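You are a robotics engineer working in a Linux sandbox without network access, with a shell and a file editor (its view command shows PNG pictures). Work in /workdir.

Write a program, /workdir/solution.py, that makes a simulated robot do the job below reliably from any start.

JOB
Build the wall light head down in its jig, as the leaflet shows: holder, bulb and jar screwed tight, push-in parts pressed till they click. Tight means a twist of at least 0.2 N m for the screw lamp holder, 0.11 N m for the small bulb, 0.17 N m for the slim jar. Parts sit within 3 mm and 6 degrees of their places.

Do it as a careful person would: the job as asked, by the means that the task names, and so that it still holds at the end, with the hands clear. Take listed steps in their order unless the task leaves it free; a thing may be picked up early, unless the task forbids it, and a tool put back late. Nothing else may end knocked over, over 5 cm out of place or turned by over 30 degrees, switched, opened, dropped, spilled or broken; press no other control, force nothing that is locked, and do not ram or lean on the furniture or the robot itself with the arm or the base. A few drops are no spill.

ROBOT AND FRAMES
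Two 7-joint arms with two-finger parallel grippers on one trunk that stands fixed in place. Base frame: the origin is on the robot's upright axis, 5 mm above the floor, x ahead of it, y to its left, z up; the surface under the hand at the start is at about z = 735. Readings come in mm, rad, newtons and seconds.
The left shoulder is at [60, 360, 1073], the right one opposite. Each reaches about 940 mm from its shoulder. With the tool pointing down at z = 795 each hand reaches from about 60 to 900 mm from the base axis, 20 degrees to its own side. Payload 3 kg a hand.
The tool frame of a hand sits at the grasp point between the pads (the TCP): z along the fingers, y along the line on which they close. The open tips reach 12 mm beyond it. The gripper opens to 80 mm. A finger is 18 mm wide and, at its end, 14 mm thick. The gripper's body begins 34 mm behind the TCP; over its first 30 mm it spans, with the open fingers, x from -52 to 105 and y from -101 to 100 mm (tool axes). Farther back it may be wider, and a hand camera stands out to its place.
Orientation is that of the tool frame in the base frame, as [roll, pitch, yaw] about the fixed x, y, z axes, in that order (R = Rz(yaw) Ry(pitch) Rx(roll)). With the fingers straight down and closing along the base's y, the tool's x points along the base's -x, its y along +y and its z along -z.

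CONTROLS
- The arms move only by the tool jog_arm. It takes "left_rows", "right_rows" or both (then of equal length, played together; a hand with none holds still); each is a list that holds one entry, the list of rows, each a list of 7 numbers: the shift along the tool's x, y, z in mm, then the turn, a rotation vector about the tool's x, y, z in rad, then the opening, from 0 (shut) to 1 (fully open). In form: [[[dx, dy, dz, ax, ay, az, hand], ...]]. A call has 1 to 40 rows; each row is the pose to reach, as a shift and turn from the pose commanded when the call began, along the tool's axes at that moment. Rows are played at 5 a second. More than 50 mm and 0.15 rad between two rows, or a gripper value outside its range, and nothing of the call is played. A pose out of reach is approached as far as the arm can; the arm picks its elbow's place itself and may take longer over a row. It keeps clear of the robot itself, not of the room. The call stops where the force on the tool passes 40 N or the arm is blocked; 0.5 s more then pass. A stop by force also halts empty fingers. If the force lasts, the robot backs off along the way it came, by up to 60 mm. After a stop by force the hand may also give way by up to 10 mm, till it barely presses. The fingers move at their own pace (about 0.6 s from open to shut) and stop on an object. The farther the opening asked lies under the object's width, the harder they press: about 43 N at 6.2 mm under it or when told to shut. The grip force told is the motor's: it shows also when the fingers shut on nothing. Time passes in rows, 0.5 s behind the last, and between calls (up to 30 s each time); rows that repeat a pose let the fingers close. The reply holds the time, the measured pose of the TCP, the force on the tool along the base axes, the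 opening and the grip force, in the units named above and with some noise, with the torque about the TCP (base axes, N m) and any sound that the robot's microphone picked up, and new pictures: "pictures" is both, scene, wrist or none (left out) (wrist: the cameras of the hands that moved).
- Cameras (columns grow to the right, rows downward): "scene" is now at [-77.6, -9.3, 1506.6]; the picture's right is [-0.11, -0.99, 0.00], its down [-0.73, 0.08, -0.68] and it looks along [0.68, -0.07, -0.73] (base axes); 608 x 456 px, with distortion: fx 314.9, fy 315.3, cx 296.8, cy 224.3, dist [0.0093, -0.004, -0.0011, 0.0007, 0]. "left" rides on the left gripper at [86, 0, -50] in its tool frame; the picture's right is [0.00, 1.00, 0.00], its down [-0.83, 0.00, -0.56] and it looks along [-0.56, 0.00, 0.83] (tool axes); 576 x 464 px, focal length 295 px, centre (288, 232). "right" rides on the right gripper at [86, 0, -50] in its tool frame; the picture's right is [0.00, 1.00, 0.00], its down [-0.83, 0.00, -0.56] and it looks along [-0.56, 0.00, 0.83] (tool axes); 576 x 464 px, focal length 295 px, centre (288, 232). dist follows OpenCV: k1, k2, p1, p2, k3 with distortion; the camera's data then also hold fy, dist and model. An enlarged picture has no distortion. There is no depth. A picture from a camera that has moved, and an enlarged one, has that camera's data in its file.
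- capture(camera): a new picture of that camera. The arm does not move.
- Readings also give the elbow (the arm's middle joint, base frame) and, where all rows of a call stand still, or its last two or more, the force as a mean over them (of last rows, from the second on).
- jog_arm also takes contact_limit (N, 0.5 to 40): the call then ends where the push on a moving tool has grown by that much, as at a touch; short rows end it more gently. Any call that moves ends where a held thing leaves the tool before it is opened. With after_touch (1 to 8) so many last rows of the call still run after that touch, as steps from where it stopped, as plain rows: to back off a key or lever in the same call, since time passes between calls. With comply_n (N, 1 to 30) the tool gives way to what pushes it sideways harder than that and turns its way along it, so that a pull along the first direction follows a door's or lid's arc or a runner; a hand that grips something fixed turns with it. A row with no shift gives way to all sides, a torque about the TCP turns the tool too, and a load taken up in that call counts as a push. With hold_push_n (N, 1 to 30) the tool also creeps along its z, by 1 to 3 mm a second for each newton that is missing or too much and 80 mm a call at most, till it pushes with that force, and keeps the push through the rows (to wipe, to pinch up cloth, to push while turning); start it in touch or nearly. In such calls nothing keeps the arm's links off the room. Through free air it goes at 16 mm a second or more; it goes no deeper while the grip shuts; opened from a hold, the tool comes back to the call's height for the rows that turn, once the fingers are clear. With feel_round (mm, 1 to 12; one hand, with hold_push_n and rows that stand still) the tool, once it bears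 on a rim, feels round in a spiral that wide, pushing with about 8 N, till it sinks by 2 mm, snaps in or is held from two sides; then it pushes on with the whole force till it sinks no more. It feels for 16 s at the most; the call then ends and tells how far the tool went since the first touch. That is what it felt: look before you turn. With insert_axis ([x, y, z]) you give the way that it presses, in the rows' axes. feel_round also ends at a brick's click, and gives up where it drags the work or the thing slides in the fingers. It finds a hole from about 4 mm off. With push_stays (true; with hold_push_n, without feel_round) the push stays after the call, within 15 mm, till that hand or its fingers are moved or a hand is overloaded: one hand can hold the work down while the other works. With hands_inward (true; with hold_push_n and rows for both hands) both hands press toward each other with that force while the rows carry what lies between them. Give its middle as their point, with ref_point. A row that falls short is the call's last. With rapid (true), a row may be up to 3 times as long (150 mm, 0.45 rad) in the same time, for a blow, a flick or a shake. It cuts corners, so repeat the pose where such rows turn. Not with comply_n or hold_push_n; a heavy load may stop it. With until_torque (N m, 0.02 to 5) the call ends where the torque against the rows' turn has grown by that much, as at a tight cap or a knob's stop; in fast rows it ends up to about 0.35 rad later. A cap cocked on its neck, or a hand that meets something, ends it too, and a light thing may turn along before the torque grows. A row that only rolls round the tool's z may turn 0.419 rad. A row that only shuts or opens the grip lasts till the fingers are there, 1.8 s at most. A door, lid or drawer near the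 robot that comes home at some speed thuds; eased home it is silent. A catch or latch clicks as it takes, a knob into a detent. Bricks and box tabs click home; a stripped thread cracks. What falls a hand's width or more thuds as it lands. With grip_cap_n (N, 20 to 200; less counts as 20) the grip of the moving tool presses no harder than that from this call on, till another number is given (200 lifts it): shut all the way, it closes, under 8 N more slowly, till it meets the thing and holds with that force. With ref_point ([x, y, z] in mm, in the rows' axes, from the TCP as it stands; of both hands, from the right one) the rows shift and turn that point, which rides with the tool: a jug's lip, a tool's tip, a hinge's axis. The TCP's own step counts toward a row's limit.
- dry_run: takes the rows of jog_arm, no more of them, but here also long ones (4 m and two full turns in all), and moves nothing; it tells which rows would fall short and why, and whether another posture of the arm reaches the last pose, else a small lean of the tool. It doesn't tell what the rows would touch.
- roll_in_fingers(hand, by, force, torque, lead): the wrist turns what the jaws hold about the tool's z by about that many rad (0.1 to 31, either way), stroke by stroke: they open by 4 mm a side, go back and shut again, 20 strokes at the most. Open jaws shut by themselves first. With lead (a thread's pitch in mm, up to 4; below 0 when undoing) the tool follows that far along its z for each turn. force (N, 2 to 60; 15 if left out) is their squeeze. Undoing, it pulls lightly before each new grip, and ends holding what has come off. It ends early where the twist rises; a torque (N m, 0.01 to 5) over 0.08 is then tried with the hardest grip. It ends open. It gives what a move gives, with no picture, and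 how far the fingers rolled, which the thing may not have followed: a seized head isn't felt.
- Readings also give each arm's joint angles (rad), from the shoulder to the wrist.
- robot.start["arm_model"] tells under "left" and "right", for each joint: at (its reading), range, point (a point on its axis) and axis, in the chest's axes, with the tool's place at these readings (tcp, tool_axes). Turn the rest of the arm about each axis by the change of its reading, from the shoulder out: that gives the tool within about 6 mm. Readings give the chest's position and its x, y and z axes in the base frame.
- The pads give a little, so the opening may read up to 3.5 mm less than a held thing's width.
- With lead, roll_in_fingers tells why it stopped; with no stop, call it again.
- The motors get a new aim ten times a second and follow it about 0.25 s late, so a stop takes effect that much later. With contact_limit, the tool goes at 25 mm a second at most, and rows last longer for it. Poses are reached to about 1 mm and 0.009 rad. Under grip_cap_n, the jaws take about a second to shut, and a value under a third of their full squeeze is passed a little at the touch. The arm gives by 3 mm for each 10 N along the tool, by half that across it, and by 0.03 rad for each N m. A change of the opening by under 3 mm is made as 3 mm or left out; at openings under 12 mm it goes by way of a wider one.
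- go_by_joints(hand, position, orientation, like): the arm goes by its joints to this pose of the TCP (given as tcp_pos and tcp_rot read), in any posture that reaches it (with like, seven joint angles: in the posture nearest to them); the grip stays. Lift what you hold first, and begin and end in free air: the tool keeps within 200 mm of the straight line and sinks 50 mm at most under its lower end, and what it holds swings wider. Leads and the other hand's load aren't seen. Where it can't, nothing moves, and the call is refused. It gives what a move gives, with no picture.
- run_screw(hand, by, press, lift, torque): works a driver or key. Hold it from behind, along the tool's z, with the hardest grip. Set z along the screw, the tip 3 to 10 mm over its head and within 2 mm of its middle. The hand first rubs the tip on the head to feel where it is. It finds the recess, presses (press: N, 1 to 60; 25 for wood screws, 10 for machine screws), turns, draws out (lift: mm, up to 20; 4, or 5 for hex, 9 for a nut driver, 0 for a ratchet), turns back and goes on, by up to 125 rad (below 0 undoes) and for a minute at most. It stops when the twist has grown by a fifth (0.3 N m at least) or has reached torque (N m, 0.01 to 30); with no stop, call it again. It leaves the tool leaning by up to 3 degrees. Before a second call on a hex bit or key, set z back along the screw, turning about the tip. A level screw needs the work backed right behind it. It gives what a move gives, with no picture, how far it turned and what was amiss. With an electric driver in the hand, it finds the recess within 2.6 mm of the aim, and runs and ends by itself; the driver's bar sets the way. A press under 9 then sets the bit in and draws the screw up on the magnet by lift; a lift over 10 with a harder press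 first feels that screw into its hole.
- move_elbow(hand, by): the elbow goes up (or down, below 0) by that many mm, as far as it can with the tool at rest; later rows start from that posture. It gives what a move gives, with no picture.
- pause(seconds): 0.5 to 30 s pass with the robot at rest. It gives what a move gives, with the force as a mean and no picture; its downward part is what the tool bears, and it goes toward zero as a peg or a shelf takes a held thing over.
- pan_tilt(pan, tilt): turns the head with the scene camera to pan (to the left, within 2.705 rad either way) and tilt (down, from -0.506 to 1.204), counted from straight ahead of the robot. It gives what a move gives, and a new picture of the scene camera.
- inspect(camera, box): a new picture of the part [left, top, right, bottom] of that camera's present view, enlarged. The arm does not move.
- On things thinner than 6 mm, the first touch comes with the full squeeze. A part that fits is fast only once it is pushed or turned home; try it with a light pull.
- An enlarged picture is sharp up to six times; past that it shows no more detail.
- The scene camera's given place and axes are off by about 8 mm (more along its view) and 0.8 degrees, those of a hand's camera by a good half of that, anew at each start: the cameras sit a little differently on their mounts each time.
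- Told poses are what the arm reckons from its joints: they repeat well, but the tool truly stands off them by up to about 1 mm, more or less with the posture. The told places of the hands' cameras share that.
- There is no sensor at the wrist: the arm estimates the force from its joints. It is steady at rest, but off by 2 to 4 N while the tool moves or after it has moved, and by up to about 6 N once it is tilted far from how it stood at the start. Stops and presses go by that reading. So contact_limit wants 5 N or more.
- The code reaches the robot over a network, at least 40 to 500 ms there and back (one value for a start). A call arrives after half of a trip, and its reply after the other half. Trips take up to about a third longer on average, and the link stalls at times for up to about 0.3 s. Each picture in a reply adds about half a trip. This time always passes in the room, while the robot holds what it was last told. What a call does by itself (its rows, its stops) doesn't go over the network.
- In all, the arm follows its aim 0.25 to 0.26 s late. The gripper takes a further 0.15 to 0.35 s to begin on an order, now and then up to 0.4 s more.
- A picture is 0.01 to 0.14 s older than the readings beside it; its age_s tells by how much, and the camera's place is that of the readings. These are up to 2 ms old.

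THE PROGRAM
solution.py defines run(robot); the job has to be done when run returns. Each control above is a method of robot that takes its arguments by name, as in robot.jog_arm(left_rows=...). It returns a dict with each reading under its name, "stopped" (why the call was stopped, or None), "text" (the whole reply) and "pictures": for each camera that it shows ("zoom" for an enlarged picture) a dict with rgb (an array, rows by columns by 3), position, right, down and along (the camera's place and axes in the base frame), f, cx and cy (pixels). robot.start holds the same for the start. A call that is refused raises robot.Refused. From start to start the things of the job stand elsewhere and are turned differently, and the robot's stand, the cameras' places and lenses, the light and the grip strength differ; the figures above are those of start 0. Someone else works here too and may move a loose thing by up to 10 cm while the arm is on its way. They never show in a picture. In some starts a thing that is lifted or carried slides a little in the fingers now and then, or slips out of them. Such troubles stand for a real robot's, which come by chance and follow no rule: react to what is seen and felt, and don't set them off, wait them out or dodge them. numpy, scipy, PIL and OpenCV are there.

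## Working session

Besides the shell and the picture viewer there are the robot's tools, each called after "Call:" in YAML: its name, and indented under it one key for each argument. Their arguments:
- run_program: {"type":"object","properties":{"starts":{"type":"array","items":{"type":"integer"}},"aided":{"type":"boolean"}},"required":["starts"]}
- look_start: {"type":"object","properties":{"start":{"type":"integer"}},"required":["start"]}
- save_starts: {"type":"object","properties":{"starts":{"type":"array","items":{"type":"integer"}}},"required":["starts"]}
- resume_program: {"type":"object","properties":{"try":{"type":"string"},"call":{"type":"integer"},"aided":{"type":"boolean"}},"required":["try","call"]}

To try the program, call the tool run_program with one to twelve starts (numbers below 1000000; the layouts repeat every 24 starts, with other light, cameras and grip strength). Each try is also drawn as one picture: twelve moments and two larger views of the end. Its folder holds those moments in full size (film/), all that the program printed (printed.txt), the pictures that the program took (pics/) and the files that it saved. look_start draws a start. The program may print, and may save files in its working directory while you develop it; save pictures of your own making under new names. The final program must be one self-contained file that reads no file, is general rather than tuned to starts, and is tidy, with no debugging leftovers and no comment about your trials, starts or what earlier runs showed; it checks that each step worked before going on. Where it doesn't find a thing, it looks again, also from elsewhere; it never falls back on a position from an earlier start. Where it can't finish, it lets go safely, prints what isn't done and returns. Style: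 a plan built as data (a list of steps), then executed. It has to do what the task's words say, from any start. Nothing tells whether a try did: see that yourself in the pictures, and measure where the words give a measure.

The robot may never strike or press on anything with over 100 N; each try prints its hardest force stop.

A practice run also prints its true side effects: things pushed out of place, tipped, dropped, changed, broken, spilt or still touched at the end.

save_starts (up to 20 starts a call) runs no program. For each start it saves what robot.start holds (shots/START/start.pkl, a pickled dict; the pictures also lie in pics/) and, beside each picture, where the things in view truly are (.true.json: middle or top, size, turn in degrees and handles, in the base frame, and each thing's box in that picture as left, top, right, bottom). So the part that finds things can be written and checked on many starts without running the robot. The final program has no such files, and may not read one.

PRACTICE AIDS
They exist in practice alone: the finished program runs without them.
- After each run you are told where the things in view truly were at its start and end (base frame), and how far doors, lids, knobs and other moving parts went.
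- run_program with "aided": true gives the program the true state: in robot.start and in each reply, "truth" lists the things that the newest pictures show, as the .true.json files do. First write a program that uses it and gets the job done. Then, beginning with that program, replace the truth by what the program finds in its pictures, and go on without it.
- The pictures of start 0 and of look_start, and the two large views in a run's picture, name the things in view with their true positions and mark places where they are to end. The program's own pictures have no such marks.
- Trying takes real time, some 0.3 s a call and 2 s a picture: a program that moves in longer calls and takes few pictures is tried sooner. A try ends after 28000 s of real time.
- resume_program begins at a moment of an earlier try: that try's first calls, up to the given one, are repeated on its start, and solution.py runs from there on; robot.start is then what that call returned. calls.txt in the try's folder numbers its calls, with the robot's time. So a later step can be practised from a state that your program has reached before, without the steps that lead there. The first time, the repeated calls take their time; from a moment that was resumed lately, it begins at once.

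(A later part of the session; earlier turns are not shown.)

Call:
run_program:
  starts: [62,48,49,50,51,53,58,69]
  aided: true

```text
start 62: the program ran to its end; ended at 1926 s after 1271 calls; force stops 0; side effects: none; picture: runs/020_start62/film.png
truly, at the start (base frame, mm): lamp jig middle [554.0, -101.0, 789.0], turned -42.0 degrees; cone hood middle [692.0, 265.0, 825.0], turned -94.0 degrees; centring disc middle [784.0, 79.0, 755.0], turned -70.0 degrees; centring disc middle [658.0, 122.0, 759.0], turned 155.0 degrees; spacer tube middle [572.0, 226.0, 771.0], turned -94.0 degrees; drilled lid middle [567.0, 302.0, 757.0], turned -94.0 degrees; sealing sleeve middle [520.0, 221.0, 760.0], turned 91.0 degrees; bracket pipe middle [795.0, -394.0, 795.0], turned -95.0 degrees; wall plate middle [557.0, -479.0, 799.0], turned -91.0 degrees; screw lamp holder middle [492.0, 302.0, 768.0], turned -94.0 degrees; small bulb middle [461.0, 114.0, 765.0], turned 94.0 degrees; slim jar middle [687.0, -474.0, 797.0], turned -91.0 degrees; trim collar middle [556.0, -303.0, 762.0], turned -91.0 degrees; lever connector middle [428.0, -376.0, 756.0], turned -177.0 degrees; lever connector middle [493.0, -526.0, 751.0], turned -90.0 degrees; bracket cover middle [524.0, -412.0, 769.0], turned 103.0 degrees
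truly, at the end (base frame, mm): lamp jig middle [554.0, -101.0, 789.0], turned -42.0 degrees; cone hood middle [547.0, -94.0, 834.0], turned -133.0 degrees; centring disc middle [547.0, -94.0, 884.0], turned -139.0 degrees; centring disc middle [547.0, -94.0, 821.0], turned 138.0 degrees; spacer tube middle [547.0, -95.0, 852.0], turned -125.0 degrees; drilled lid middle [547.0, -94.0, 902.0], turned -126.0 degrees; sealing sleeve middle [547.0, -94.0, 908.0], turned 95.0 degrees; bracket pipe middle [564.0, -110.0, 865.0], turned -41.0 degrees; wall plate middle [609.0, -150.0, 860.0], turned -42.0 degrees; screw lamp holder middle [547.0, -94.0, 916.0], turned -159.0 degrees; small bulb middle [547.0, -94.0, 947.0], turned 29.0 degrees; slim jar middle [547.0, -94.0, 945.0], turned 49.0 degrees; trim collar middle [547.0, -95.0, 926.0], turned -34.0 degrees; bracket cover middle [598.0, -140.0, 864.0], turned -41.0 degrees; cable bush middle [589.0, -151.0, 888.0], turned 105.0 degrees; locking peg middle [619.0, -133.0, 877.0], turned -24.0 degrees
The wall light is built.
step 16 t 1926 cpu 393 MB 405

start 48: the program ran to its end; ended at 2024 s after 1340 calls; force stops 0; side effects: none; picture: runs/020_start48/film.png
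truly, at the start (base frame, mm): lamp jig middle [643.0, 19.0, 790.0], turned 43.0 degrees; cone hood middle [739.0, 346.0, 825.0], turned -89.0 degrees; centring disc middle [839.0, 170.0, 757.0], turned -51.0 degrees; centring disc middle [648.0, 199.0, 760.0], turned -89.0 degrees; spacer tube middle [580.0, 285.0, 772.0], turned -149.0 degrees; drilled lid middle [611.0, 372.0, 758.0], turned -89.0 degrees; sealing sleeve middle [536.0, 353.0, 761.0], turned -69.0 degrees; bracket pipe middle [831.0, -289.0, 805.0], turned 39.0 degrees; wall plate middle [653.0, -406.0, 800.0], turned -89.0 degrees; screw lamp holder middle [533.0, 405.0, 764.0], turned -160.0 degrees; small bulb middle [510.0, 221.0, 765.0], turned 107.0 degrees; slim jar middle [845.0, -430.0, 772.0], turned 56.0 degrees; trim collar middle [644.0, -230.0, 763.0], turned -89.0 degrees; lever connector middle [547.0, -210.0, 767.0], turned -89.0 degrees; lever connector middle [522.0, -429.0, 757.0], turned 153.0 degrees; bracket cover middle [656.0, -336.0, 770.0], turned -89.0 degrees
truly, at the end (base frame, mm): lamp jig middle [643.0, 19.0, 790.0], turned 43.0 degrees; cone hood middle [636.0, 12.0, 834.0], turned -138.0 degrees; centring disc middle [637.0, 12.0, 885.0], turned -100.0 degrees; centring disc middle [636.0, 12.0, 821.0], turned -103.0 degrees; spacer tube middle [636.0, 12.0, 853.0], turned -180.0 degrees; drilled lid middle [637.0, 12.0, 902.0], turned -120.0 degrees; sealing sleeve middle [636.0, 12.0, 909.0], turned -78.0 degrees; bracket pipe middle [654.0, 28.0, 866.0], turned 44.0 degrees; wall plate middle [697.0, 70.0, 860.0], turned 44.0 degrees; screw lamp holder middle [636.0, 12.0, 916.0], turned 65.0 degrees; small bulb middle [636.0, 12.0, 947.0], turned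 -121.0 degrees; slim jar middle [636.0, 12.0, 946.0], turned 29.0 degrees; trim collar middle [637.0, 12.0, 927.0], turned -37.0 degrees; bracket cover middle [687.0, 60.0, 865.0], turned 44.0 degrees; cable bush middle [696.0, 50.0, 888.0], turned -112.0 degrees; locking peg middle [681.0, 81.0, 878.0], turned -147.0 degrees
The wall light is built.
step 16 t 2024 cpu 429 MB 417

start 49: the program ran to its end; ended at 2356 s after 1298 calls; force stops 0; side effects: none; picture: runs/020_start49/film.png
truly, at the start (base frame, mm): lamp jig middle [569.0, -39.0, 788.0], turned -88.0 degrees; cone hood middle [618.0, 320.0, 823.0], turned -88.0 degrees; centring disc middle [721.0, 188.0, 754.0], turned -133.0 degrees; centring disc middle [577.0, 170.0, 758.0], turned 68.0 degrees; spacer tube middle [432.0, 214.0, 770.0], turned 78.0 degrees; drilled lid middle [454.0, 381.0, 755.0], turned 72.0 degrees; sealing sleeve middle [423.0, 256.0, 759.0], turned -88.0 degrees; bracket pipe middle [669.0, -274.0, 803.0], turned -176.0 degrees; wall plate middle [557.0, -454.0, 798.0], turned -87.0 degrees; screw lamp holder middle [367.0, 331.0, 757.0], turned -116.0 degrees; small bulb middle [420.0, 51.0, 754.0], turned 88.0 degrees; slim jar middle [413.0, -480.0, 771.0], turned 125.0 degrees; trim collar middle [695.0, -453.0, 760.0], turned -179.0 degrees; lever connector middle [560.0, -271.0, 755.0], turned -11.0 degrees; lever connector middle [483.0, -214.0, 751.0], turned 93.0 degrees; bracket cover middle [559.0, -342.0, 768.0], turned 13.0 degrees
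truly, at the end (base frame, mm): lamp jig middle [569.0, -39.0, 788.0], turned -88.0 degrees; cone hood middle [569.0, -29.0, 832.0], turned -88.0 degrees; centring disc middle [569.0, -30.0, 883.0], turned -177.0 degrees; centring disc middle [569.0, -29.0, 819.0], turned 45.0 degrees; spacer tube middle [569.0, -30.0, 851.0], turned 18.0 degrees; drilled lid middle [569.0, -30.0, 900.0], turned -16.0 degrees; sealing sleeve middle [569.0, -30.0, 907.0], turned -124.0 degrees; bracket pipe middle [570.0, -53.0, 864.0], turned -87.0 degrees; wall plate middle [572.0, -113.0, 858.0], turned -87.0 degrees; small bulb middle [569.0, -30.0, 945.0], turned 126.0 degrees; slim jar middle [569.0, -30.0, 943.0], turned 30.0 degrees; trim collar middle [568.0, -30.0, 924.0], turned -146.0 degrees; lever connector middle [557.0, -98.0, 847.0], turned -87.0 degrees; lever connector middle [587.0, -97.0, 848.0], turned 93.0 degrees; bracket cover middle [572.0, -99.0, 862.0], turned -87.0 degrees; cable bush middle [558.0, -99.0, 886.0], turned -123.0 degrees
The wall light is built.
step 16 t 2356 cpu 408 MB 410

start 50: the program ran to its end; ended at 2566 s after 1416 calls; force stops 0; side effects: none; picture: runs/020_start50/film.png
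truly, at the start (base frame, mm): lamp jig middle [557.0, -106.0, 795.0], turned -70.0 degrees; cone hood middle [671.0, 263.0, 830.0], turned -89.0 degrees; centring disc middle [739.0, 95.0, 765.0], turned 52.0 degrees; centring disc middle [580.0, 116.0, 765.0], turned -89.0 degrees; spacer tube middle [556.0, 188.0, 777.0], turned 76.0 degrees; drilled lid middle [483.0, 293.0, 763.0], turned -119.0 degrees; sealing sleeve middle [488.0, 200.0, 766.0], turned -22.0 degrees; bracket pipe middle [663.0, -326.0, 810.0], turned -121.0 degrees; wall plate middle [516.0, -485.0, 805.0], turned -93.0 degrees; screw lamp holder middle [439.0, 129.0, 769.0], turned 26.0 degrees; small bulb middle [507.0, -3.0, 762.0], turned 111.0 degrees; slim jar middle [681.0, -482.0, 781.0], turned -63.0 degrees; trim collar middle [520.0, -309.0, 768.0], turned -93.0 degrees; lever connector middle [431.0, -494.0, 762.0], turned -7.0 degrees; lever connector middle [438.0, -424.0, 762.0], turned -24.0 degrees; bracket cover middle [530.0, -405.0, 775.0], turned 96.0 degrees
truly, at the end (base frame, mm): lamp jig middle [557.0, -106.0, 795.0], turned -70.0 degrees; cone hood middle [554.0, -96.0, 839.0], turned -160.0 degrees; centring disc middle [554.0, -96.0, 890.0], turned 40.0 degrees; centring disc middle [554.0, -96.0, 826.0], turned -106.0 degrees; spacer tube middle [554.0, -96.0, 858.0], turned 62.0 degrees; sealing sleeve middle [554.0, -96.0, 914.0], turned -7.0 degrees; bracket pipe middle [562.0, -118.0, 871.0], turned -69.0 degrees; wall plate middle [583.0, -174.0, 866.0], turned -69.0 degrees; screw lamp holder middle [554.0, -97.0, 922.0], turned 91.0 degrees; small bulb middle [510.0, -8.0, 760.0], turned -6.0 degrees; slim jar middle [554.0, -97.0, 951.0], turned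 11.0 degrees; trim collar middle [554.0, -96.0, 932.0], turned -62.0 degrees; bracket cover middle [579.0, -161.0, 870.0], turned -69.0 degrees; cable bush middle [565.0, -166.0, 893.0], turned -84.0 degrees; lamp body board middle [541.0, -388.0, 761.0], turned -93.0 degrees; lamp stack board middle [590.0, 199.0, 771.0], turned -89.0 degrees
SKIPPED bulb no hand can get at the bulb
The wall light is built.
step 16 t 2566 cpu 539 MB 416

start 51: the program ran to its end; ended at 2178 s after 1334 calls; force stops 0; side effects: none; picture: runs/020_start51/film.png
truly, at the start (base frame, mm): lamp jig middle [576.0, -8.0, 798.0], turned -85.0 degrees; cone hood middle [609.0, 352.0, 833.0], turned -85.0 degrees; centring disc middle [689.0, 153.0, 767.0], turned 83.0 degrees; centring disc middle [565.0, 204.0, 768.0], turned -155.0 degrees; spacer tube middle [386.0, 253.0, 780.0], turned -20.0 degrees; drilled lid middle [464.0, 367.0, 766.0], turned -95.0 degrees; sealing sleeve middle [434.0, 277.0, 769.0], turned -81.0 degrees; bracket pipe middle [737.0, -248.0, 813.0], turned -121.0 degrees; wall plate middle [567.0, -404.0, 808.0], turned -85.0 degrees; screw lamp holder middle [453.0, 210.0, 772.0], turned -61.0 degrees; small bulb middle [376.0, 129.0, 763.0], turned -147.0 degrees; slim jar middle [763.0, -362.0, 780.0], turned 72.0 degrees; trim collar middle [549.0, -203.0, 771.0], turned -100.0 degrees; lever connector middle [470.0, -296.0, 765.0], turned -5.0 degrees; lever connector middle [439.0, -168.0, 762.0], turned 95.0 degrees; bracket cover middle [566.0, -333.0, 778.0], turned -85.0 degrees
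truly, at the end (base frame, mm): lamp jig middle [576.0, -8.0, 798.0], turned -85.0 degrees; cone hood middle [575.0, 2.0, 842.0], turned -85.0 degrees; centring disc middle [575.0, 1.0, 893.0], turned 68.0 degrees; centring disc middle [575.0, 1.0, 829.0], turned -179.0 degrees; drilled lid middle [575.0, 1.0, 911.0], turned -157.0 degrees; sealing sleeve middle [575.0, 1.0, 917.0], turned -69.0 degrees; bracket pipe middle [577.0, -22.0, 874.0], turned -85.0 degrees; wall plate middle [582.0, -82.0, 869.0], turned -85.0 degrees; screw lamp holder middle [575.0, 2.0, 925.0], turned 65.0 degrees; slim jar middle [575.0, 1.0, 954.0], turned -109.0 degrees; trim collar middle [575.0, 1.0, 935.0], turned -104.0 degrees; lever connector middle [596.0, -65.0, 858.0], turned 95.0 degrees; bracket cover middle [581.0, -68.0, 873.0], turned -85.0 degrees; cable bush middle [567.0, -69.0, 896.0], turned 81.0 degrees; locking peg middle [601.0, -77.0, 886.0], turned 1.0 degrees; lamp body board middle [579.0, -304.0, 764.0], turned -85.0 degrees
The wall light is built.
step 16 t 2178 cpu 426 MB 415

start 53: the program ran to its end; ended at 2552 s after 1323 calls; force stops 1, the hardest at 47 N; side effects: none; picture: runs/020_start53/film.png
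truly, at the start (base frame, mm): lamp jig middle [654.0, 51.0, 785.0], turned -94.0 degrees; cone hood middle [739.0, 403.0, 820.0], turned -94.0 degrees; centring disc middle [826.0, 194.0, 751.0], turned 175.0 degrees; centring disc middle [624.0, 276.0, 755.0], turned 81.0 degrees; spacer tube middle [632.0, 426.0, 767.0], turned -23.0 degrees; drilled lid middle [497.0, 430.0, 750.0], turned 68.0 degrees; sealing sleeve middle [539.0, 358.0, 756.0], turned -94.0 degrees; bracket pipe middle [753.0, -146.0, 800.0], turned 73.0 degrees; wall plate middle [585.0, -326.0, 795.0], turned -99.0 degrees; screw lamp holder middle [546.0, 511.0, 749.0], turned 105.0 degrees; small bulb middle [497.0, 234.0, 760.0], turned 115.0 degrees; slim jar middle [701.0, -322.0, 771.0], turned 23.0 degrees; trim collar middle [577.0, -106.0, 758.0], turned -5.0 degrees; lever connector middle [531.0, -221.0, 752.0], turned 22.0 degrees; lever connector middle [468.0, -140.0, 748.0], turned 171.0 degrees; bracket cover middle [601.0, -258.0, 765.0], turned -99.0 degrees
truly, at the end (base frame, mm): lamp jig middle [654.0, 51.0, 785.0], turned -94.0 degrees; cone hood middle [655.0, 61.0, 829.0], turned -93.0 degrees; centring disc middle [655.0, 60.0, 880.0], turned 142.0 degrees; centring disc middle [655.0, 60.0, 816.0], turned 76.0 degrees; spacer tube middle [655.0, 60.0, 848.0], turned -59.0 degrees; drilled lid middle [655.0, 60.0, 897.0], turned -55.0 degrees; sealing sleeve middle [655.0, 61.0, 903.0], turned -129.0 degrees; bracket pipe middle [654.0, 37.0, 861.0], turned -93.0 degrees; wall plate middle [650.0, -23.0, 855.0], turned -93.0 degrees; screw lamp holder middle [655.0, 60.0, 911.0], turned 111.0 degrees; small bulb middle [655.0, 60.0, 942.0], turned -95.0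 degrees; slim jar middle [655.0, 60.0, 940.0], turned -93.0 degrees; trim collar middle [655.0, 60.0, 921.0], turned -5.0 degrees; bracket cover middle [651.0, -9.0, 860.0], turned -93.0 degrees; cable bush middle [637.0, -8.0, 883.0], turned 30.0 degrees; locking peg middle [670.0, -21.0, 873.0], turned -104.0 degrees
The wall light is built.
step 16 t 2552 cpu 450 MB 411

start 58: the program ran to its end; ended at 2289 s after 1442 calls; force stops 0; side effects: none; picture: runs/020_start58/film.png
truly, at the start (base frame, mm): lamp jig middle [541.0, 83.0, 795.0], turned 86.0 degrees; cone hood middle [600.0, 431.0, 830.0], turned -83.0 degrees; centring disc middle [659.0, 279.0, 765.0], turned -47.0 degrees; centring disc middle [516.0, 254.0, 765.0], turned 3.0 degrees; spacer tube middle [519.0, 338.0, 777.0], turned 162.0 degrees; drilled lid middle [464.0, 482.0, 763.0], turned 67.0 degrees; sealing sleeve middle [436.0, 398.0, 766.0], turned -145.0 degrees; bracket pipe middle [730.0, -210.0, 810.0], turned 37.0 degrees; wall plate middle [576.0, -317.0, 805.0], turned -87.0 degrees; screw lamp holder middle [353.0, 418.0, 766.0], turned -175.0 degrees; small bulb middle [372.0, 313.0, 771.0], turned -133.0 degrees; slim jar middle [715.0, -349.0, 780.0], turned -19.0 degrees; trim collar middle [562.0, -132.0, 768.0], turned -3.0 degrees; lever connector middle [429.0, -275.0, 753.0], turned 96.0 degrees; lever connector middle [415.0, -124.0, 756.0], turned -168.0 degrees; bracket cover middle [558.0, -243.0, 775.0], turned 164.0 degrees
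truly, at the end (base frame, mm): lamp jig middle [541.0, 83.0, 795.0], turned 86.0 degrees; cone hood middle [540.0, 73.0, 839.0], turned -94.0 degrees; centring disc middle [540.0, 73.0, 826.0], turned -78.0 degrees; centring disc middle [540.0, 74.0, 890.0], turned -14.0 degrees; spacer tube middle [540.0, 74.0, 858.0], turned 125.0 degrees; bracket pipe middle [542.0, 97.0, 871.0], turned 87.0 degrees; wall plate middle [545.0, 157.0, 866.0], turned 87.0 degrees; slim jar middle [540.0, 73.0, 951.0], turned 23.0 degrees; trim collar middle [541.0, 74.0, 932.0], turned -6.0 degrees; bracket cover middle [544.0, 143.0, 870.0], turned 87.0 degrees; cable bush middle [558.0, 142.0, 893.0], turned -136.0 degrees; locking peg middle [526.0, 154.0, 884.0], turned -129.0 degrees; lamp stack board middle [526.0, 360.0, 771.0], turned -83.0 degrees; lamp body board middle [593.0, -218.0, 761.0], turned -87.0 degrees
The wall light is built.
step 16 t 2289 cpu 535 MB 445

start 69: the program ran to its end; ended at 2486 s after 1254 calls; force stops 0; side effects: none; picture: runs/020_start69/film.png
truly, at the start (base frame, mm): lamp jig middle [653.0, -46.0, 789.0], turned -174.0 degrees; cone hood middle [764.0, 356.0, 824.0], turned -96.0 degrees; centring disc middle [817.0, 142.0, 757.0], turned -144.0 degrees; centring disc middle [656.0, 221.0, 759.0], turned -96.0 degrees; spacer tube middle [562.0, 378.0, 771.0], turned 126.0 degrees; drilled lid middle [638.0, 452.0, 754.0], turned -84.0 degrees; sealing sleeve middle [584.0, 313.0, 760.0], turned -43.0 degrees; bracket pipe middle [802.0, -282.0, 802.0], turned -4.0 degrees; wall plate middle [589.0, -381.0, 799.0], turned -96.0 degrees; screw lamp holder middle [528.0, 258.0, 762.0], turned -85.0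 degrees; small bulb middle [523.0, 194.0, 764.0], turned -159.0 degrees; slim jar middle [719.0, -385.0, 796.0], turned -96.0 degrees; trim collar middle [601.0, -205.0, 761.0], turned -96.0 degrees; lever connector middle [531.0, -284.0, 756.0], turned -40.0 degrees; lever connector middle [471.0, -208.0, 756.0], turned -166.0 degrees; bracket cover middle [460.0, -396.0, 764.0], turned -23.0 degrees
truly, at the end (base frame, mm): lamp jig middle [653.0, -46.0, 789.0], turned -174.0 degrees; cone hood middle [663.0, -45.0, 833.0], turned -175.0 degrees; centring disc middle [663.0, -45.0, 884.0], turned -141.0 degrees; centring disc middle [664.0, -45.0, 820.0], turned -91.0 degrees; spacer tube middle [664.0, -45.0, 852.0], turned 79.0 degrees; drilled lid middle [663.0, -45.0, 901.0], turned -88.0 degrees; sealing sleeve middle [663.0, -45.0, 908.0], turned -85.0 degrees; bracket pipe middle [640.0, -48.0, 865.0], turned -173.0 degrees; wall plate middle [580.0, -55.0, 859.0], turned -173.0 degrees; screw lamp holder middle [663.0, -45.0, 915.0], turned 119.0 degrees; small bulb middle [663.0, -45.0, 946.0], turned 89.0 degrees; slim jar middle [663.0, -45.0, 945.0], turned 20.0 degrees; trim collar middle [663.0, -45.0, 926.0], turned -92.0 degrees; bracket cover middle [595.0, -54.0, 864.0], turned -173.0 degrees; cable bush middle [593.0, -40.0, 887.0], turned 88.0 degrees; locking peg middle [586.0, -74.0, 877.0], turned 174.0 degrees
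The wall light is built.
step 16 t 2485 cpu 425 MB 413
```

```bash
cd /workdir && ./tr 020 2>&1 | head -120
```

```text
start48 9conn press_home | 13pin lay_down, probe x2, press_home | 16coll press_home
start49 6slee probe x2 | 9conn press_home | 12plat probe x3 | 13pin press_home | 16coll press_home
start50 look lay_down | 5hold take:right hand fell short: None | 9conn lay_down, press_home | 12plat probe x3 | 13pin press_home | 14bulb take:fingers did not close on bulb as they should, advance:no hand can get at bulb x10 | 16coll press_home
start51 8conn lay_down | 9conn take:connector is no longer where it was, probe x15, insert:connector caught on its way in, lay_down, press_home | 12plat probe x2 | 13pin WOULD MEET, press_home | 16coll press_home
start53 look lay_down | 8conn F47, probe x29, insert:connector caught on its way in x2 | 9conn press_home | 11grom lay_down, probe x2 | 12plat probe x2 | 13pin press_home | 16coll press_home
start58 look lay_down x2 | 7pipe insert:pipe slipped out of right hand | 9conn press_home | 13pin take:fingers did not close on pin as they should, probe x2, press_home | 16coll press_home
start62 look lay_down | 9conn press_home | 13pin press_home | 16coll take:collar is no longer where it was, press_home
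start69 1disc take:disc is no longer where it was | 9conn press_home | 11grom probe x2 | 13pin probe x2, press_home | 16coll press_home
```

```bash
cd /workdir && wc -l src/*.py && cat src/90_build.py
```

```text
    99 src/00_head.py
   232 src/10_shape.py
    67 src/20_parts.py
    26 src/25_plan.py
   188 src/30_fit.py
   212 src/35_search.py
    72 src/40_kin.py
   226 src/50_arm.py
   128 src/60_bench.py
   155 src/70_hands.py
   284 src/80_grasp.py
   409 src/90_build.py
  2098 total


# ---------------------------------------------------------------- building

OTHER_POSTURE = leeway(0.7, 0.002)
IN_HAND = leeway(4, 0.12)
SEEN, CLEARLY_SEEN = 0.4, 0.55
NUDGES = [UPRIGHT] + [pose(1.2 * outward(bearing, 0)) for bearing in ALL_ROUND[::4]]
TWISTS = [turn(angle * DEG * Z) for angle in sorted(range(-40, 50, 5), key=abs) if angle]


def ball_round(thing):
    return thing.middle, thing.shape.radius + 12


def twins(part):
    """The poses in which a part looks much as it does in its present one."""
    turns = [] if part.name in TWO_ENDED else [PI * X]
    if not part.shape.round and part.name != "hood":
        turns += [share * SYMMETRY.get(part.name, 2 * PI) * Z for share in (0.25, 0.5, 0.75)]
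    return [part.place @ turn_about(part.shape.middle, vector) for vector in turns]


class Builder:
    """Carries out the steps of the plan."""

    def __init__(self, robot):
        self.rig, self.bench = Rig(robot), Bench()
        self.hands = Hands(self.rig, self.bench)
        self.origin = None  # where the part in hand was taken from

    def home(self, step):
        """Where the part of a step is to end: on its host, and turned as the jig is unless the host sets that."""
        host, = self.bench.named(step.host)
        home = host.place @ shift(*step.at)
        return home @ turn(heading(inv(home) @ self.bench.jig.place) * Z) if step.host == "hood" else home

    def aim(self, step, part):
        """The pose at home that is nearest to how the part is turned now."""
        home = self.home(step)
        spin = heading(inv(home) @ part.place)
        return home @ turn((spin if part.shape.round else spin - wrap(spin, SYMMETRY.get(part.name, 2 * PI))) * Z)

    def planner(self, step, part):
        return Planner(self.hands, part, self.home(step), step)

    def measure(self, part, views, guesses=(), play=LOOSE, stack=()):
        """Fits a part, and the stack if given, to close-ups; returns the share of its outline found.

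        The result holds for the hand that took the last view, in the posture that it had then.
        """
        others, scores = [thing for thing in self.bench.things if thing is not part], []
        free = {view.slack: SLACK if view.slack is views[-1].slack else OTHER_POSTURE for view in views}
        if part.name == "hood":  # its small square foot shows too little of how it is turned
            play = np.append(play[:5], 0.001)
        for place in [part.place, *guesses]:
            guess = part.at(place)
            share, = fit(views, [guess], {**free, guess: play}, others, (5, 3.5, 2.5, 1.7, 1.2, 0.8))
            scores.append(((share + orange_found(views, guess)) * (1 if scores else 1.03), guess.place))
            for slack in free:
                slack.place = pose()
        part.place, free[part] = max(scores, key=lambda entry: entry[0])[1], play
        for first, thing in enumerate(stack):
            if thing.name == "jig":
                free[tuple(stack)] = leeway(1.5, 0.01, 0.7, 0.001)
            elif thing.name in ("hood", "pipe"):
                free[tuple(stack[first:])] = leeway(0.6, 0.01, 0.1, 0.003)
        return fit(views, [part, *stack], free, others, (2.5, 1.7, 1.2, 0.8, 0.6))[0]

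    def study(self, part):
        """Looks at a loose part closely from three sides; tells whether it is there."""
        arm = self.hands.nearer(part.middle)
        self.hands.park(arm.other)
        arm.opening = WIDEST
        for board in self.bench.named("left board") if part.name == "hood" else ():
            part.place = part.place @ turn(heading(inv(part.place) @ board.place) * Z)
        share = self.measure(part, self.hands.close_ups(arm, part, 3), twins(part))
        if part.name in TWO_ENDED and part.place[2, 2] < 0:
            part.place = part.place @ turn_about(part.shape.middle, PI * X)
        if part.shape.round:
            part.place = part.place @ turn(np.arctan2(part.place[2, 1], part.place[2, 0]) * Z)
        return share > SEEN

    def loose(self, name):
        return [thing for thing in self.bench.named(name) if thing not in self.bench.stack]

    def look_round(self, step, part):
        """Looks for a part round the place where it was last, and on the way to its home."""
        self.bench.things.remove(part)
        arm, clues = self.hands.nearer(part.middle), []
        arm.opening = WIDEST
        for bearing in (0, 1.2, 2.4, -1.2, -2.4):
            eye = np.array([*part.middle[:2], self.bench.height + 330]) - 120 * outward(bearing, 0)
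            clues += self.hands.overview(arm, eye, bearing, 0.2)
        hints = [self.home(step) @ shift(z=z) for z in np.linspace(0, step.entry, 4)]
        if clues:
            self.bench.find(part.name, clues, part.middle, (200, 200), True, hints)

    def locate(self, step):
        """A loose part for a step, freshly measured."""
        surveys = 0
        for _ in range(6):
            if not self.loose(step.part) and surveys < 2:
                surveys += 1
                self.bench.map_again(self.hands.survey(), step.part)
            parts = self.loose(step.part)
            if len(parts) > 1:
                parts.sort(key=lambda part: self.planner(step, part).best_pick().cost)
            if parts and self.study(parts[0]):
                return parts[0]
            if parts:
                self.look_round(step, parts[0])
        raise Stuck(f"the {step.part} was not found")

    def take(self, arm, part, grasp, opening, skew=UPRIGHT, views=()):
        """Closes a hand on a part, after a last look at it."""
        arm.opening = min(max(opening + 10, 45), WIDEST)
        ready = part.place @ grasp.tool @ skew @ shift(z=-READY)
        self.hands.travel(arm, ready)
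        play = leeway(2, 0.05) if views else leeway(1.5, 0.03, 0.4, 0.01)
        if self.measure(part, [*views, *arm.close_ups(ball_round(part))], play=play) < 0.8 * SEEN:
            raise Trouble(f"the {part.name} is no longer where it was")
        arm.opening, goal = opening, part.place @ grasp.tool @ skew
        arm.creep(goal @ shift(z=-24), goal[:3, 2])
        if arm.probe(goal) < 4:
            if self.rig.state["stopped"]:
                arm.line(arm.aim @ shift(z=-2))
            arm.grip(0)
            if max(grasp.width - 5, 0.8) < arm.width < grasp.width + 2.5:
                part.place = goal @ inv(grasp.tool)
                arm.held, arm.held_width = part, grasp.width
                return
            arm.grip(opening)
        arm.line(ready, 12)
        raise Trouble(f"the fingers did not close on the {part.name} as they should")

    def pick_up(self, way, part):
        arm, self.origin = way.arm, part.place
        self.take(arm, part, *way.detail)
        arm.line(shift(z=READY) @ arm.aim if part.place[2, 2] > 0.98 else arm.aim @ shift(z=-READY), 9)

    def let_go(self, arm, spare, back):
        """Opens the fingers a little and draws the hand back by the given shift."""
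        arm.held = None
        arm.grip(max(arm.held_width + spare, arm.width))
        arm.play(divide(arm.aim, pose(back) @ arm.aim, 12))

    def measure_held(self, arm, views, stack=()):
        """Finds how a part sits in a hand, where it may have turned or slid."""
        part, expected = arm.held, arm.held.place
        if self.measure(part, views, [], IN_HAND, stack) > CLEARLY_SEEN:
            return
        middle = apply(arm.pose, 6 * Z)
        guesses = [change @ expected for axis in arm.pose[:3, :3].T for size in (-2, -1, 1, 2)
                   for change in (turn_about(middle, 0.25 * size * axis), pose(5 * size * axis))]
        if self.measure(part, views, guesses, IN_HAND, stack) < 0.8 * SEEN:
            part.place = expected
            raise Trouble(f"the {part.name} does not show in the hand")

    def pass_on(self, way):
        """Gives a part to the other hand, which takes it as the step needs."""
        giver, taker, part = way.arm, way.arm.other, way.arm.held
        self.hands.travel(giver, way.tool)
        taker.opening = WIDEST
        views = self.hands.close_ups(taker, part, 1, giver.close_ups(ball_round(part)))
        planned = giver.hold
        self.measure_held(giver, views)
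        if np.less(gap(planned, giver.hold), (2.2, 0.06)).all():
            self.take(taker, part, way.detail, way.detail.width + 2 * min(way.detail.spare, 6), views=views)
            self.let_go(giver, 8, -60 * giver.aim[:3, 2])

    def lay_down(self, way):
        self.hands.travel(way.arm, shift(z=25) @ way.tool)
        way.arm.probe(shift(z=-1) @ way.tool, force=6)
        self.let_go(way.arm, 10, -50 * way.tool[:3, 2])

    def balls(self, part):
        foot = max(part.shape.high[:2] - part.shape.low[:2]) / 2
        return (apply(part.place, part.shape.middle * (1, 1, 0.3)), foot + 18), (part.middle, part.shape.radius + 50)

    def line_up(self, step, arm, offset):
        """Brings the held part to an offset from its home, as both cameras show it."""
        part = arm.held
        for _ in range(4):
            self.measure_held(arm, [*arm.other.close_ups(*self.balls(part)), *arm.close_ups(*self.balls(part))], self.bench.stack)
            goal = self.aim(step, part) @ shift(*offset)
            if np.less(gap(part.place, goal), (2.5, 0.04)).all():
                return
            arm.line(goal @ arm.hold, 8)

    def lower(self, step, arm, early):
        """Lowers the held part gently; where it catches, tries again close by. Tells whether it went in."""
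        aim, height = self.aim(step, arm.held), step.entry
        for nudge in NUDGES + TWISTS * (step.part == "hood"):
            goal = aim @ nudge @ arm.hold
            arm.creep(shift(z=height + 0.5) @ goal, -Z)
            for force in (7, 9, 9, 9, 9):
                arm.probe(shift(z=early - 0.7 if early else -3) @ goal, force)
                note("probed", self.offset(step, arm.held))
                before, height = height, self.offset(step, arm.held)[2, 3]
                if height < max(step.bite, early + 2):
                    return True
                if force > 7 and height > before - 0.7:
                    break
        return False

    def insert(self, way, step):
        """Lines the held part up over its home, lowers it, and fastens it if the grasp allows that."""
        arm, part, early = way.arm, way.arm.held, way.detail
        self.hands.travel(arm, way.tool @ inv(arm.hold) @ shift(*step.via[0]) @ shift(z=10) @ arm.hold)
        foot = part.shape.points[part.shape.points[:, 2] < 12]
        arm.other.opening = WIDEST
        self.hands.watch(arm.other, apply(part.place, np.vstack([foot, foot - 14 * Z])), [arm.eye],
                         arm.body(way.tool) + arm.body(shift(z=60) @ arm.pose))
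        self.line_up(step, arm, step.via[0])
        above = arm.aim
        for offset in step.via[1:]:
            arm.probe(self.aim(step, part) @ shift(*offset) @ arm.hold)
            self.line_up(step, arm, offset)
        if not self.lower(step, arm, early):
            arm.line(above, 8)
            raise Trouble(f"the {part.name} caught on its way in")
        self.bench.stack.append(part)
        arm.held = None
        if step.torque and arm.pose[2, 2] < -0.995:
            self.screw(step, arm)
        elif step.bite and not step.torque and not early:
            self.press(step, arm)
        self.let_go(arm, 4, -50 * arm.aim[:3, 2])

    def offset(self, step, part):
        return inv(self.aim(step, part)) @ part.place

    def is_within(self, step, part, height, angle):
        """Whether a part is on the way into its home, and off it by no more than that."""
        offset = self.offset(step, part)
        return norm(offset[:2, 3]) < 3.5 and abs(offset[2, 3]) < height and norm(rotvec(offset)) < angle

    def press(self, step, arm):
        """Presses ever harder till the part clicks."""
        for force in (15, 24, 33):
            if not self.rig.fastened:
                arm.probe(shift(z=-force - step.bite) @ arm.aim, force, 2)

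    def roll(self, arm, **options):
        reply = self.rig.call("roll_in_fingers", hand=arm.name, **options)
        arm.opening = arm.width
        return reply.get("fingers rolled", 0)

    def screw(self, step, arm):
        """Turns a part till it is tight, with a twist well over the least one.

        A part that is tight too soon has jammed on its thread, and is undone and started afresh.
        """
        self.hands.park(arm.other)
        rolled = 0
        for _ in range(8):
            if self.rig.fastened:
                self.roll(arm, by=-6, force=40, torque=2 * step.torque, lead=-step.lead)
                arm.grip(0)
                arm.probe(shift(z=-step.entry) @ arm.aim)
                self.rig.fastened, rolled = False, 0
            rolled += self.roll(arm, by=30, force=20, torque=1.35 * step.torque, lead=step.lead)
            if self.rig.fastened and rolled > 2.5:
                return
        self.rig.fastened = False

    def screw_home(self, way, step, part):
        self.take(way.arm, part, way.detail, way.detail.width + 8)
        way.arm.held = None
        self.screw(step, way.arm)
        self.let_go(way.arm, 4, 50 * Z)

    def press_home(self, way, step):
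        arm = way.arm
        arm.grip(way.detail.width)
        self.hands.travel(arm, shift(z=12) @ way.tool)
        arm.probe(shift(z=-step.entry) @ way.tool)
        self.press(step, arm)
        arm.play(divide(arm.aim, shift(z=30) @ way.tool, 12))

    def is_home(self, step, part):
        """Looks from two sides whether a part in the stack sits where it should."""
        part.place, views = self.aim(step, part), []
        for arm in sorted(self.rig.arms, key=lambda arm: norm(arm.eye - part.middle)):
            arm.opening = WIDEST
            self.hands.watch(arm, apply(part.place, part.shape.points), [view.camera[:3, 3] for view in views])
            views += arm.close_ups(*self.balls(part))
        guesses = [part.place @ shift(z=z) for z in np.arange(6, step.entry + 6, 8)]
        share = self.measure(part, views, guesses, leeway(2, 0.05, 4, 0.03), self.bench.stack[:-1])
        note("verify", share, self.offset(step, part))
        if share < 0.8 * SEEN:
            self.bench.stack.remove(part)
            raise Trouble(f"the {part.name} does not show in its place")
        seated = self.is_within(step, part, 3 if self.rig.fastened and not step.torque else 2.2, 0.085)
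        if seated and self.rig.fastened:
            part.place = self.aim(step, part)
        return seated

    def attempt(self, act, way, *details):
        """Acts in a way, if there is one; a way that goes wrong is shunned afterwards."""
        if np.isinf(way.cost):
            return False
        try:
            act(way, *details)
        except Trouble:
            way.arm.shunned.append(way.tool)
            raise
        return True

    def put_away(self, step, arm):
        """Lays a held part on a free spot, or else back where it came from."""
        way = self.planner(step, arm.held).put_down(arm, Grasp(arm.hold, arm.held_width))
        return self.attempt(self.lay_down, cheapest([way, Way(200, arm, self.origin @ arm.hold, None)]))

    def advance(self, step, count):
        """Does the next thing that a step needs, after which the stack holds count things; tells when all is done."""
        arm = next((arm for arm in self.rig.arms if arm.held), None)
        if arm:
            planner, grasp = self.planner(step, arm.held), Grasp(arm.hold, arm.held_width)
            acted = (self.attempt(self.insert, planner.delivery(arm, grasp), step)
                     or self.attempt(self.pass_on, planner.hand_over(arm, grasp)) or self.put_away(step, arm))
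        elif len(self.bench.stack) < count:
            part = self.locate(step)
            if self.is_within(step, part, step.entry - 1, 0.15):
                self.bench.stack.append(part)
                return False
            acted = self.attempt(self.pick_up, self.planner(step, part).best_pick(), part)
        else:
            part = self.bench.stack[-1]
            if self.is_home(step, part) and (self.rig.fastened or not step.bite):
                return True
            planner = self.planner(step, part)
            if step.torque:
                straight = [grasp for grasp in GRASPS[part.name] if grasp.tool[2, 2] < -0.999]
                acted = self.attempt(self.screw_home, planner.finishing(straight), step, part)
            else:
                acted = self.attempt(self.press_home, planner.finishing(PRESSES[part.name]), step)
        if not acted:
            raise Trouble(f"no hand can get at the {step.part}")
        return False

    def recover(self, step, trouble, count):
        """Looks for a part that has fallen, and lays down one that keeps giving trouble, to take it anew."""
        for arm in self.rig.arms:
            if arm.held and isinstance(trouble, Dropped):
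                part, arm.held = arm.held, None
                self.look_round(step, part)
            elif arm.held and count % 4 == 0:
                self.put_away(step, arm)

    def persist(self, step, advance):
        """Calls advance till it tells that all is done, and recovers from what goes wrong in between."""
        self.rig.fastened, trouble, count = False, None, 0
        for arm in self.rig.arms:
            arm.shunned = []
        for _ in range(30):
            try:
                if trouble:
                    self.recover(step, trouble, count)
                trouble = None
                if advance():
                    return
            except Trouble as new:
                trouble, count = new, count + 1
                if count > 10 or isinstance(trouble, Stuck):
                    raise
        raise Stuck(f"the {step.part} does not go home")

    def carry_out(self, step):
        count = len(self.bench.stack) + 1
        self.persist(step, lambda: self.advance(step, count))

    def make_safe(self, step):
        """Does the next thing to move a teetering part to a free spot; tells when it is there."""
        arm = next((arm for arm in self.rig.arms if arm.held), None)
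        if arm:
            return self.put_away(step, arm)
        part = self.locate(step)
        return not (self.bench.teeters(part) and self.attempt(self.pick_up, self.planner(step, part).best_pick(), part))

    def look_about(self):
        self.hands.find_jig()
        self.bench.map_out(self.hands.survey())

    def tidy_up(self):
        for step in PLAN:
            if any(map(self.bench.teeters, self.loose(step.part))):
                self.persist(step, lambda: self.make_safe(step))


def run(robot):
    builder, steps = Builder(robot), list(PLAN)
    try:
        builder.look_about()
        builder.tidy_up()
        while steps:
            builder.carry_out(steps[0])
            del steps[0]
        print("The wall light is built.")
    except Trouble as trouble:
        print(f"Stopped, as {trouble}. Not done: {', '.join(step.part for step in steps)}.")
    for arm in builder.rig.arms:
        try:
            if arm.held:
                builder.put_away(steps[0], arm)
            builder.hands.park(arm)
        except Trouble as trouble:
            print(f"The {arm.name} hand is not clear, as {trouble}.")
```

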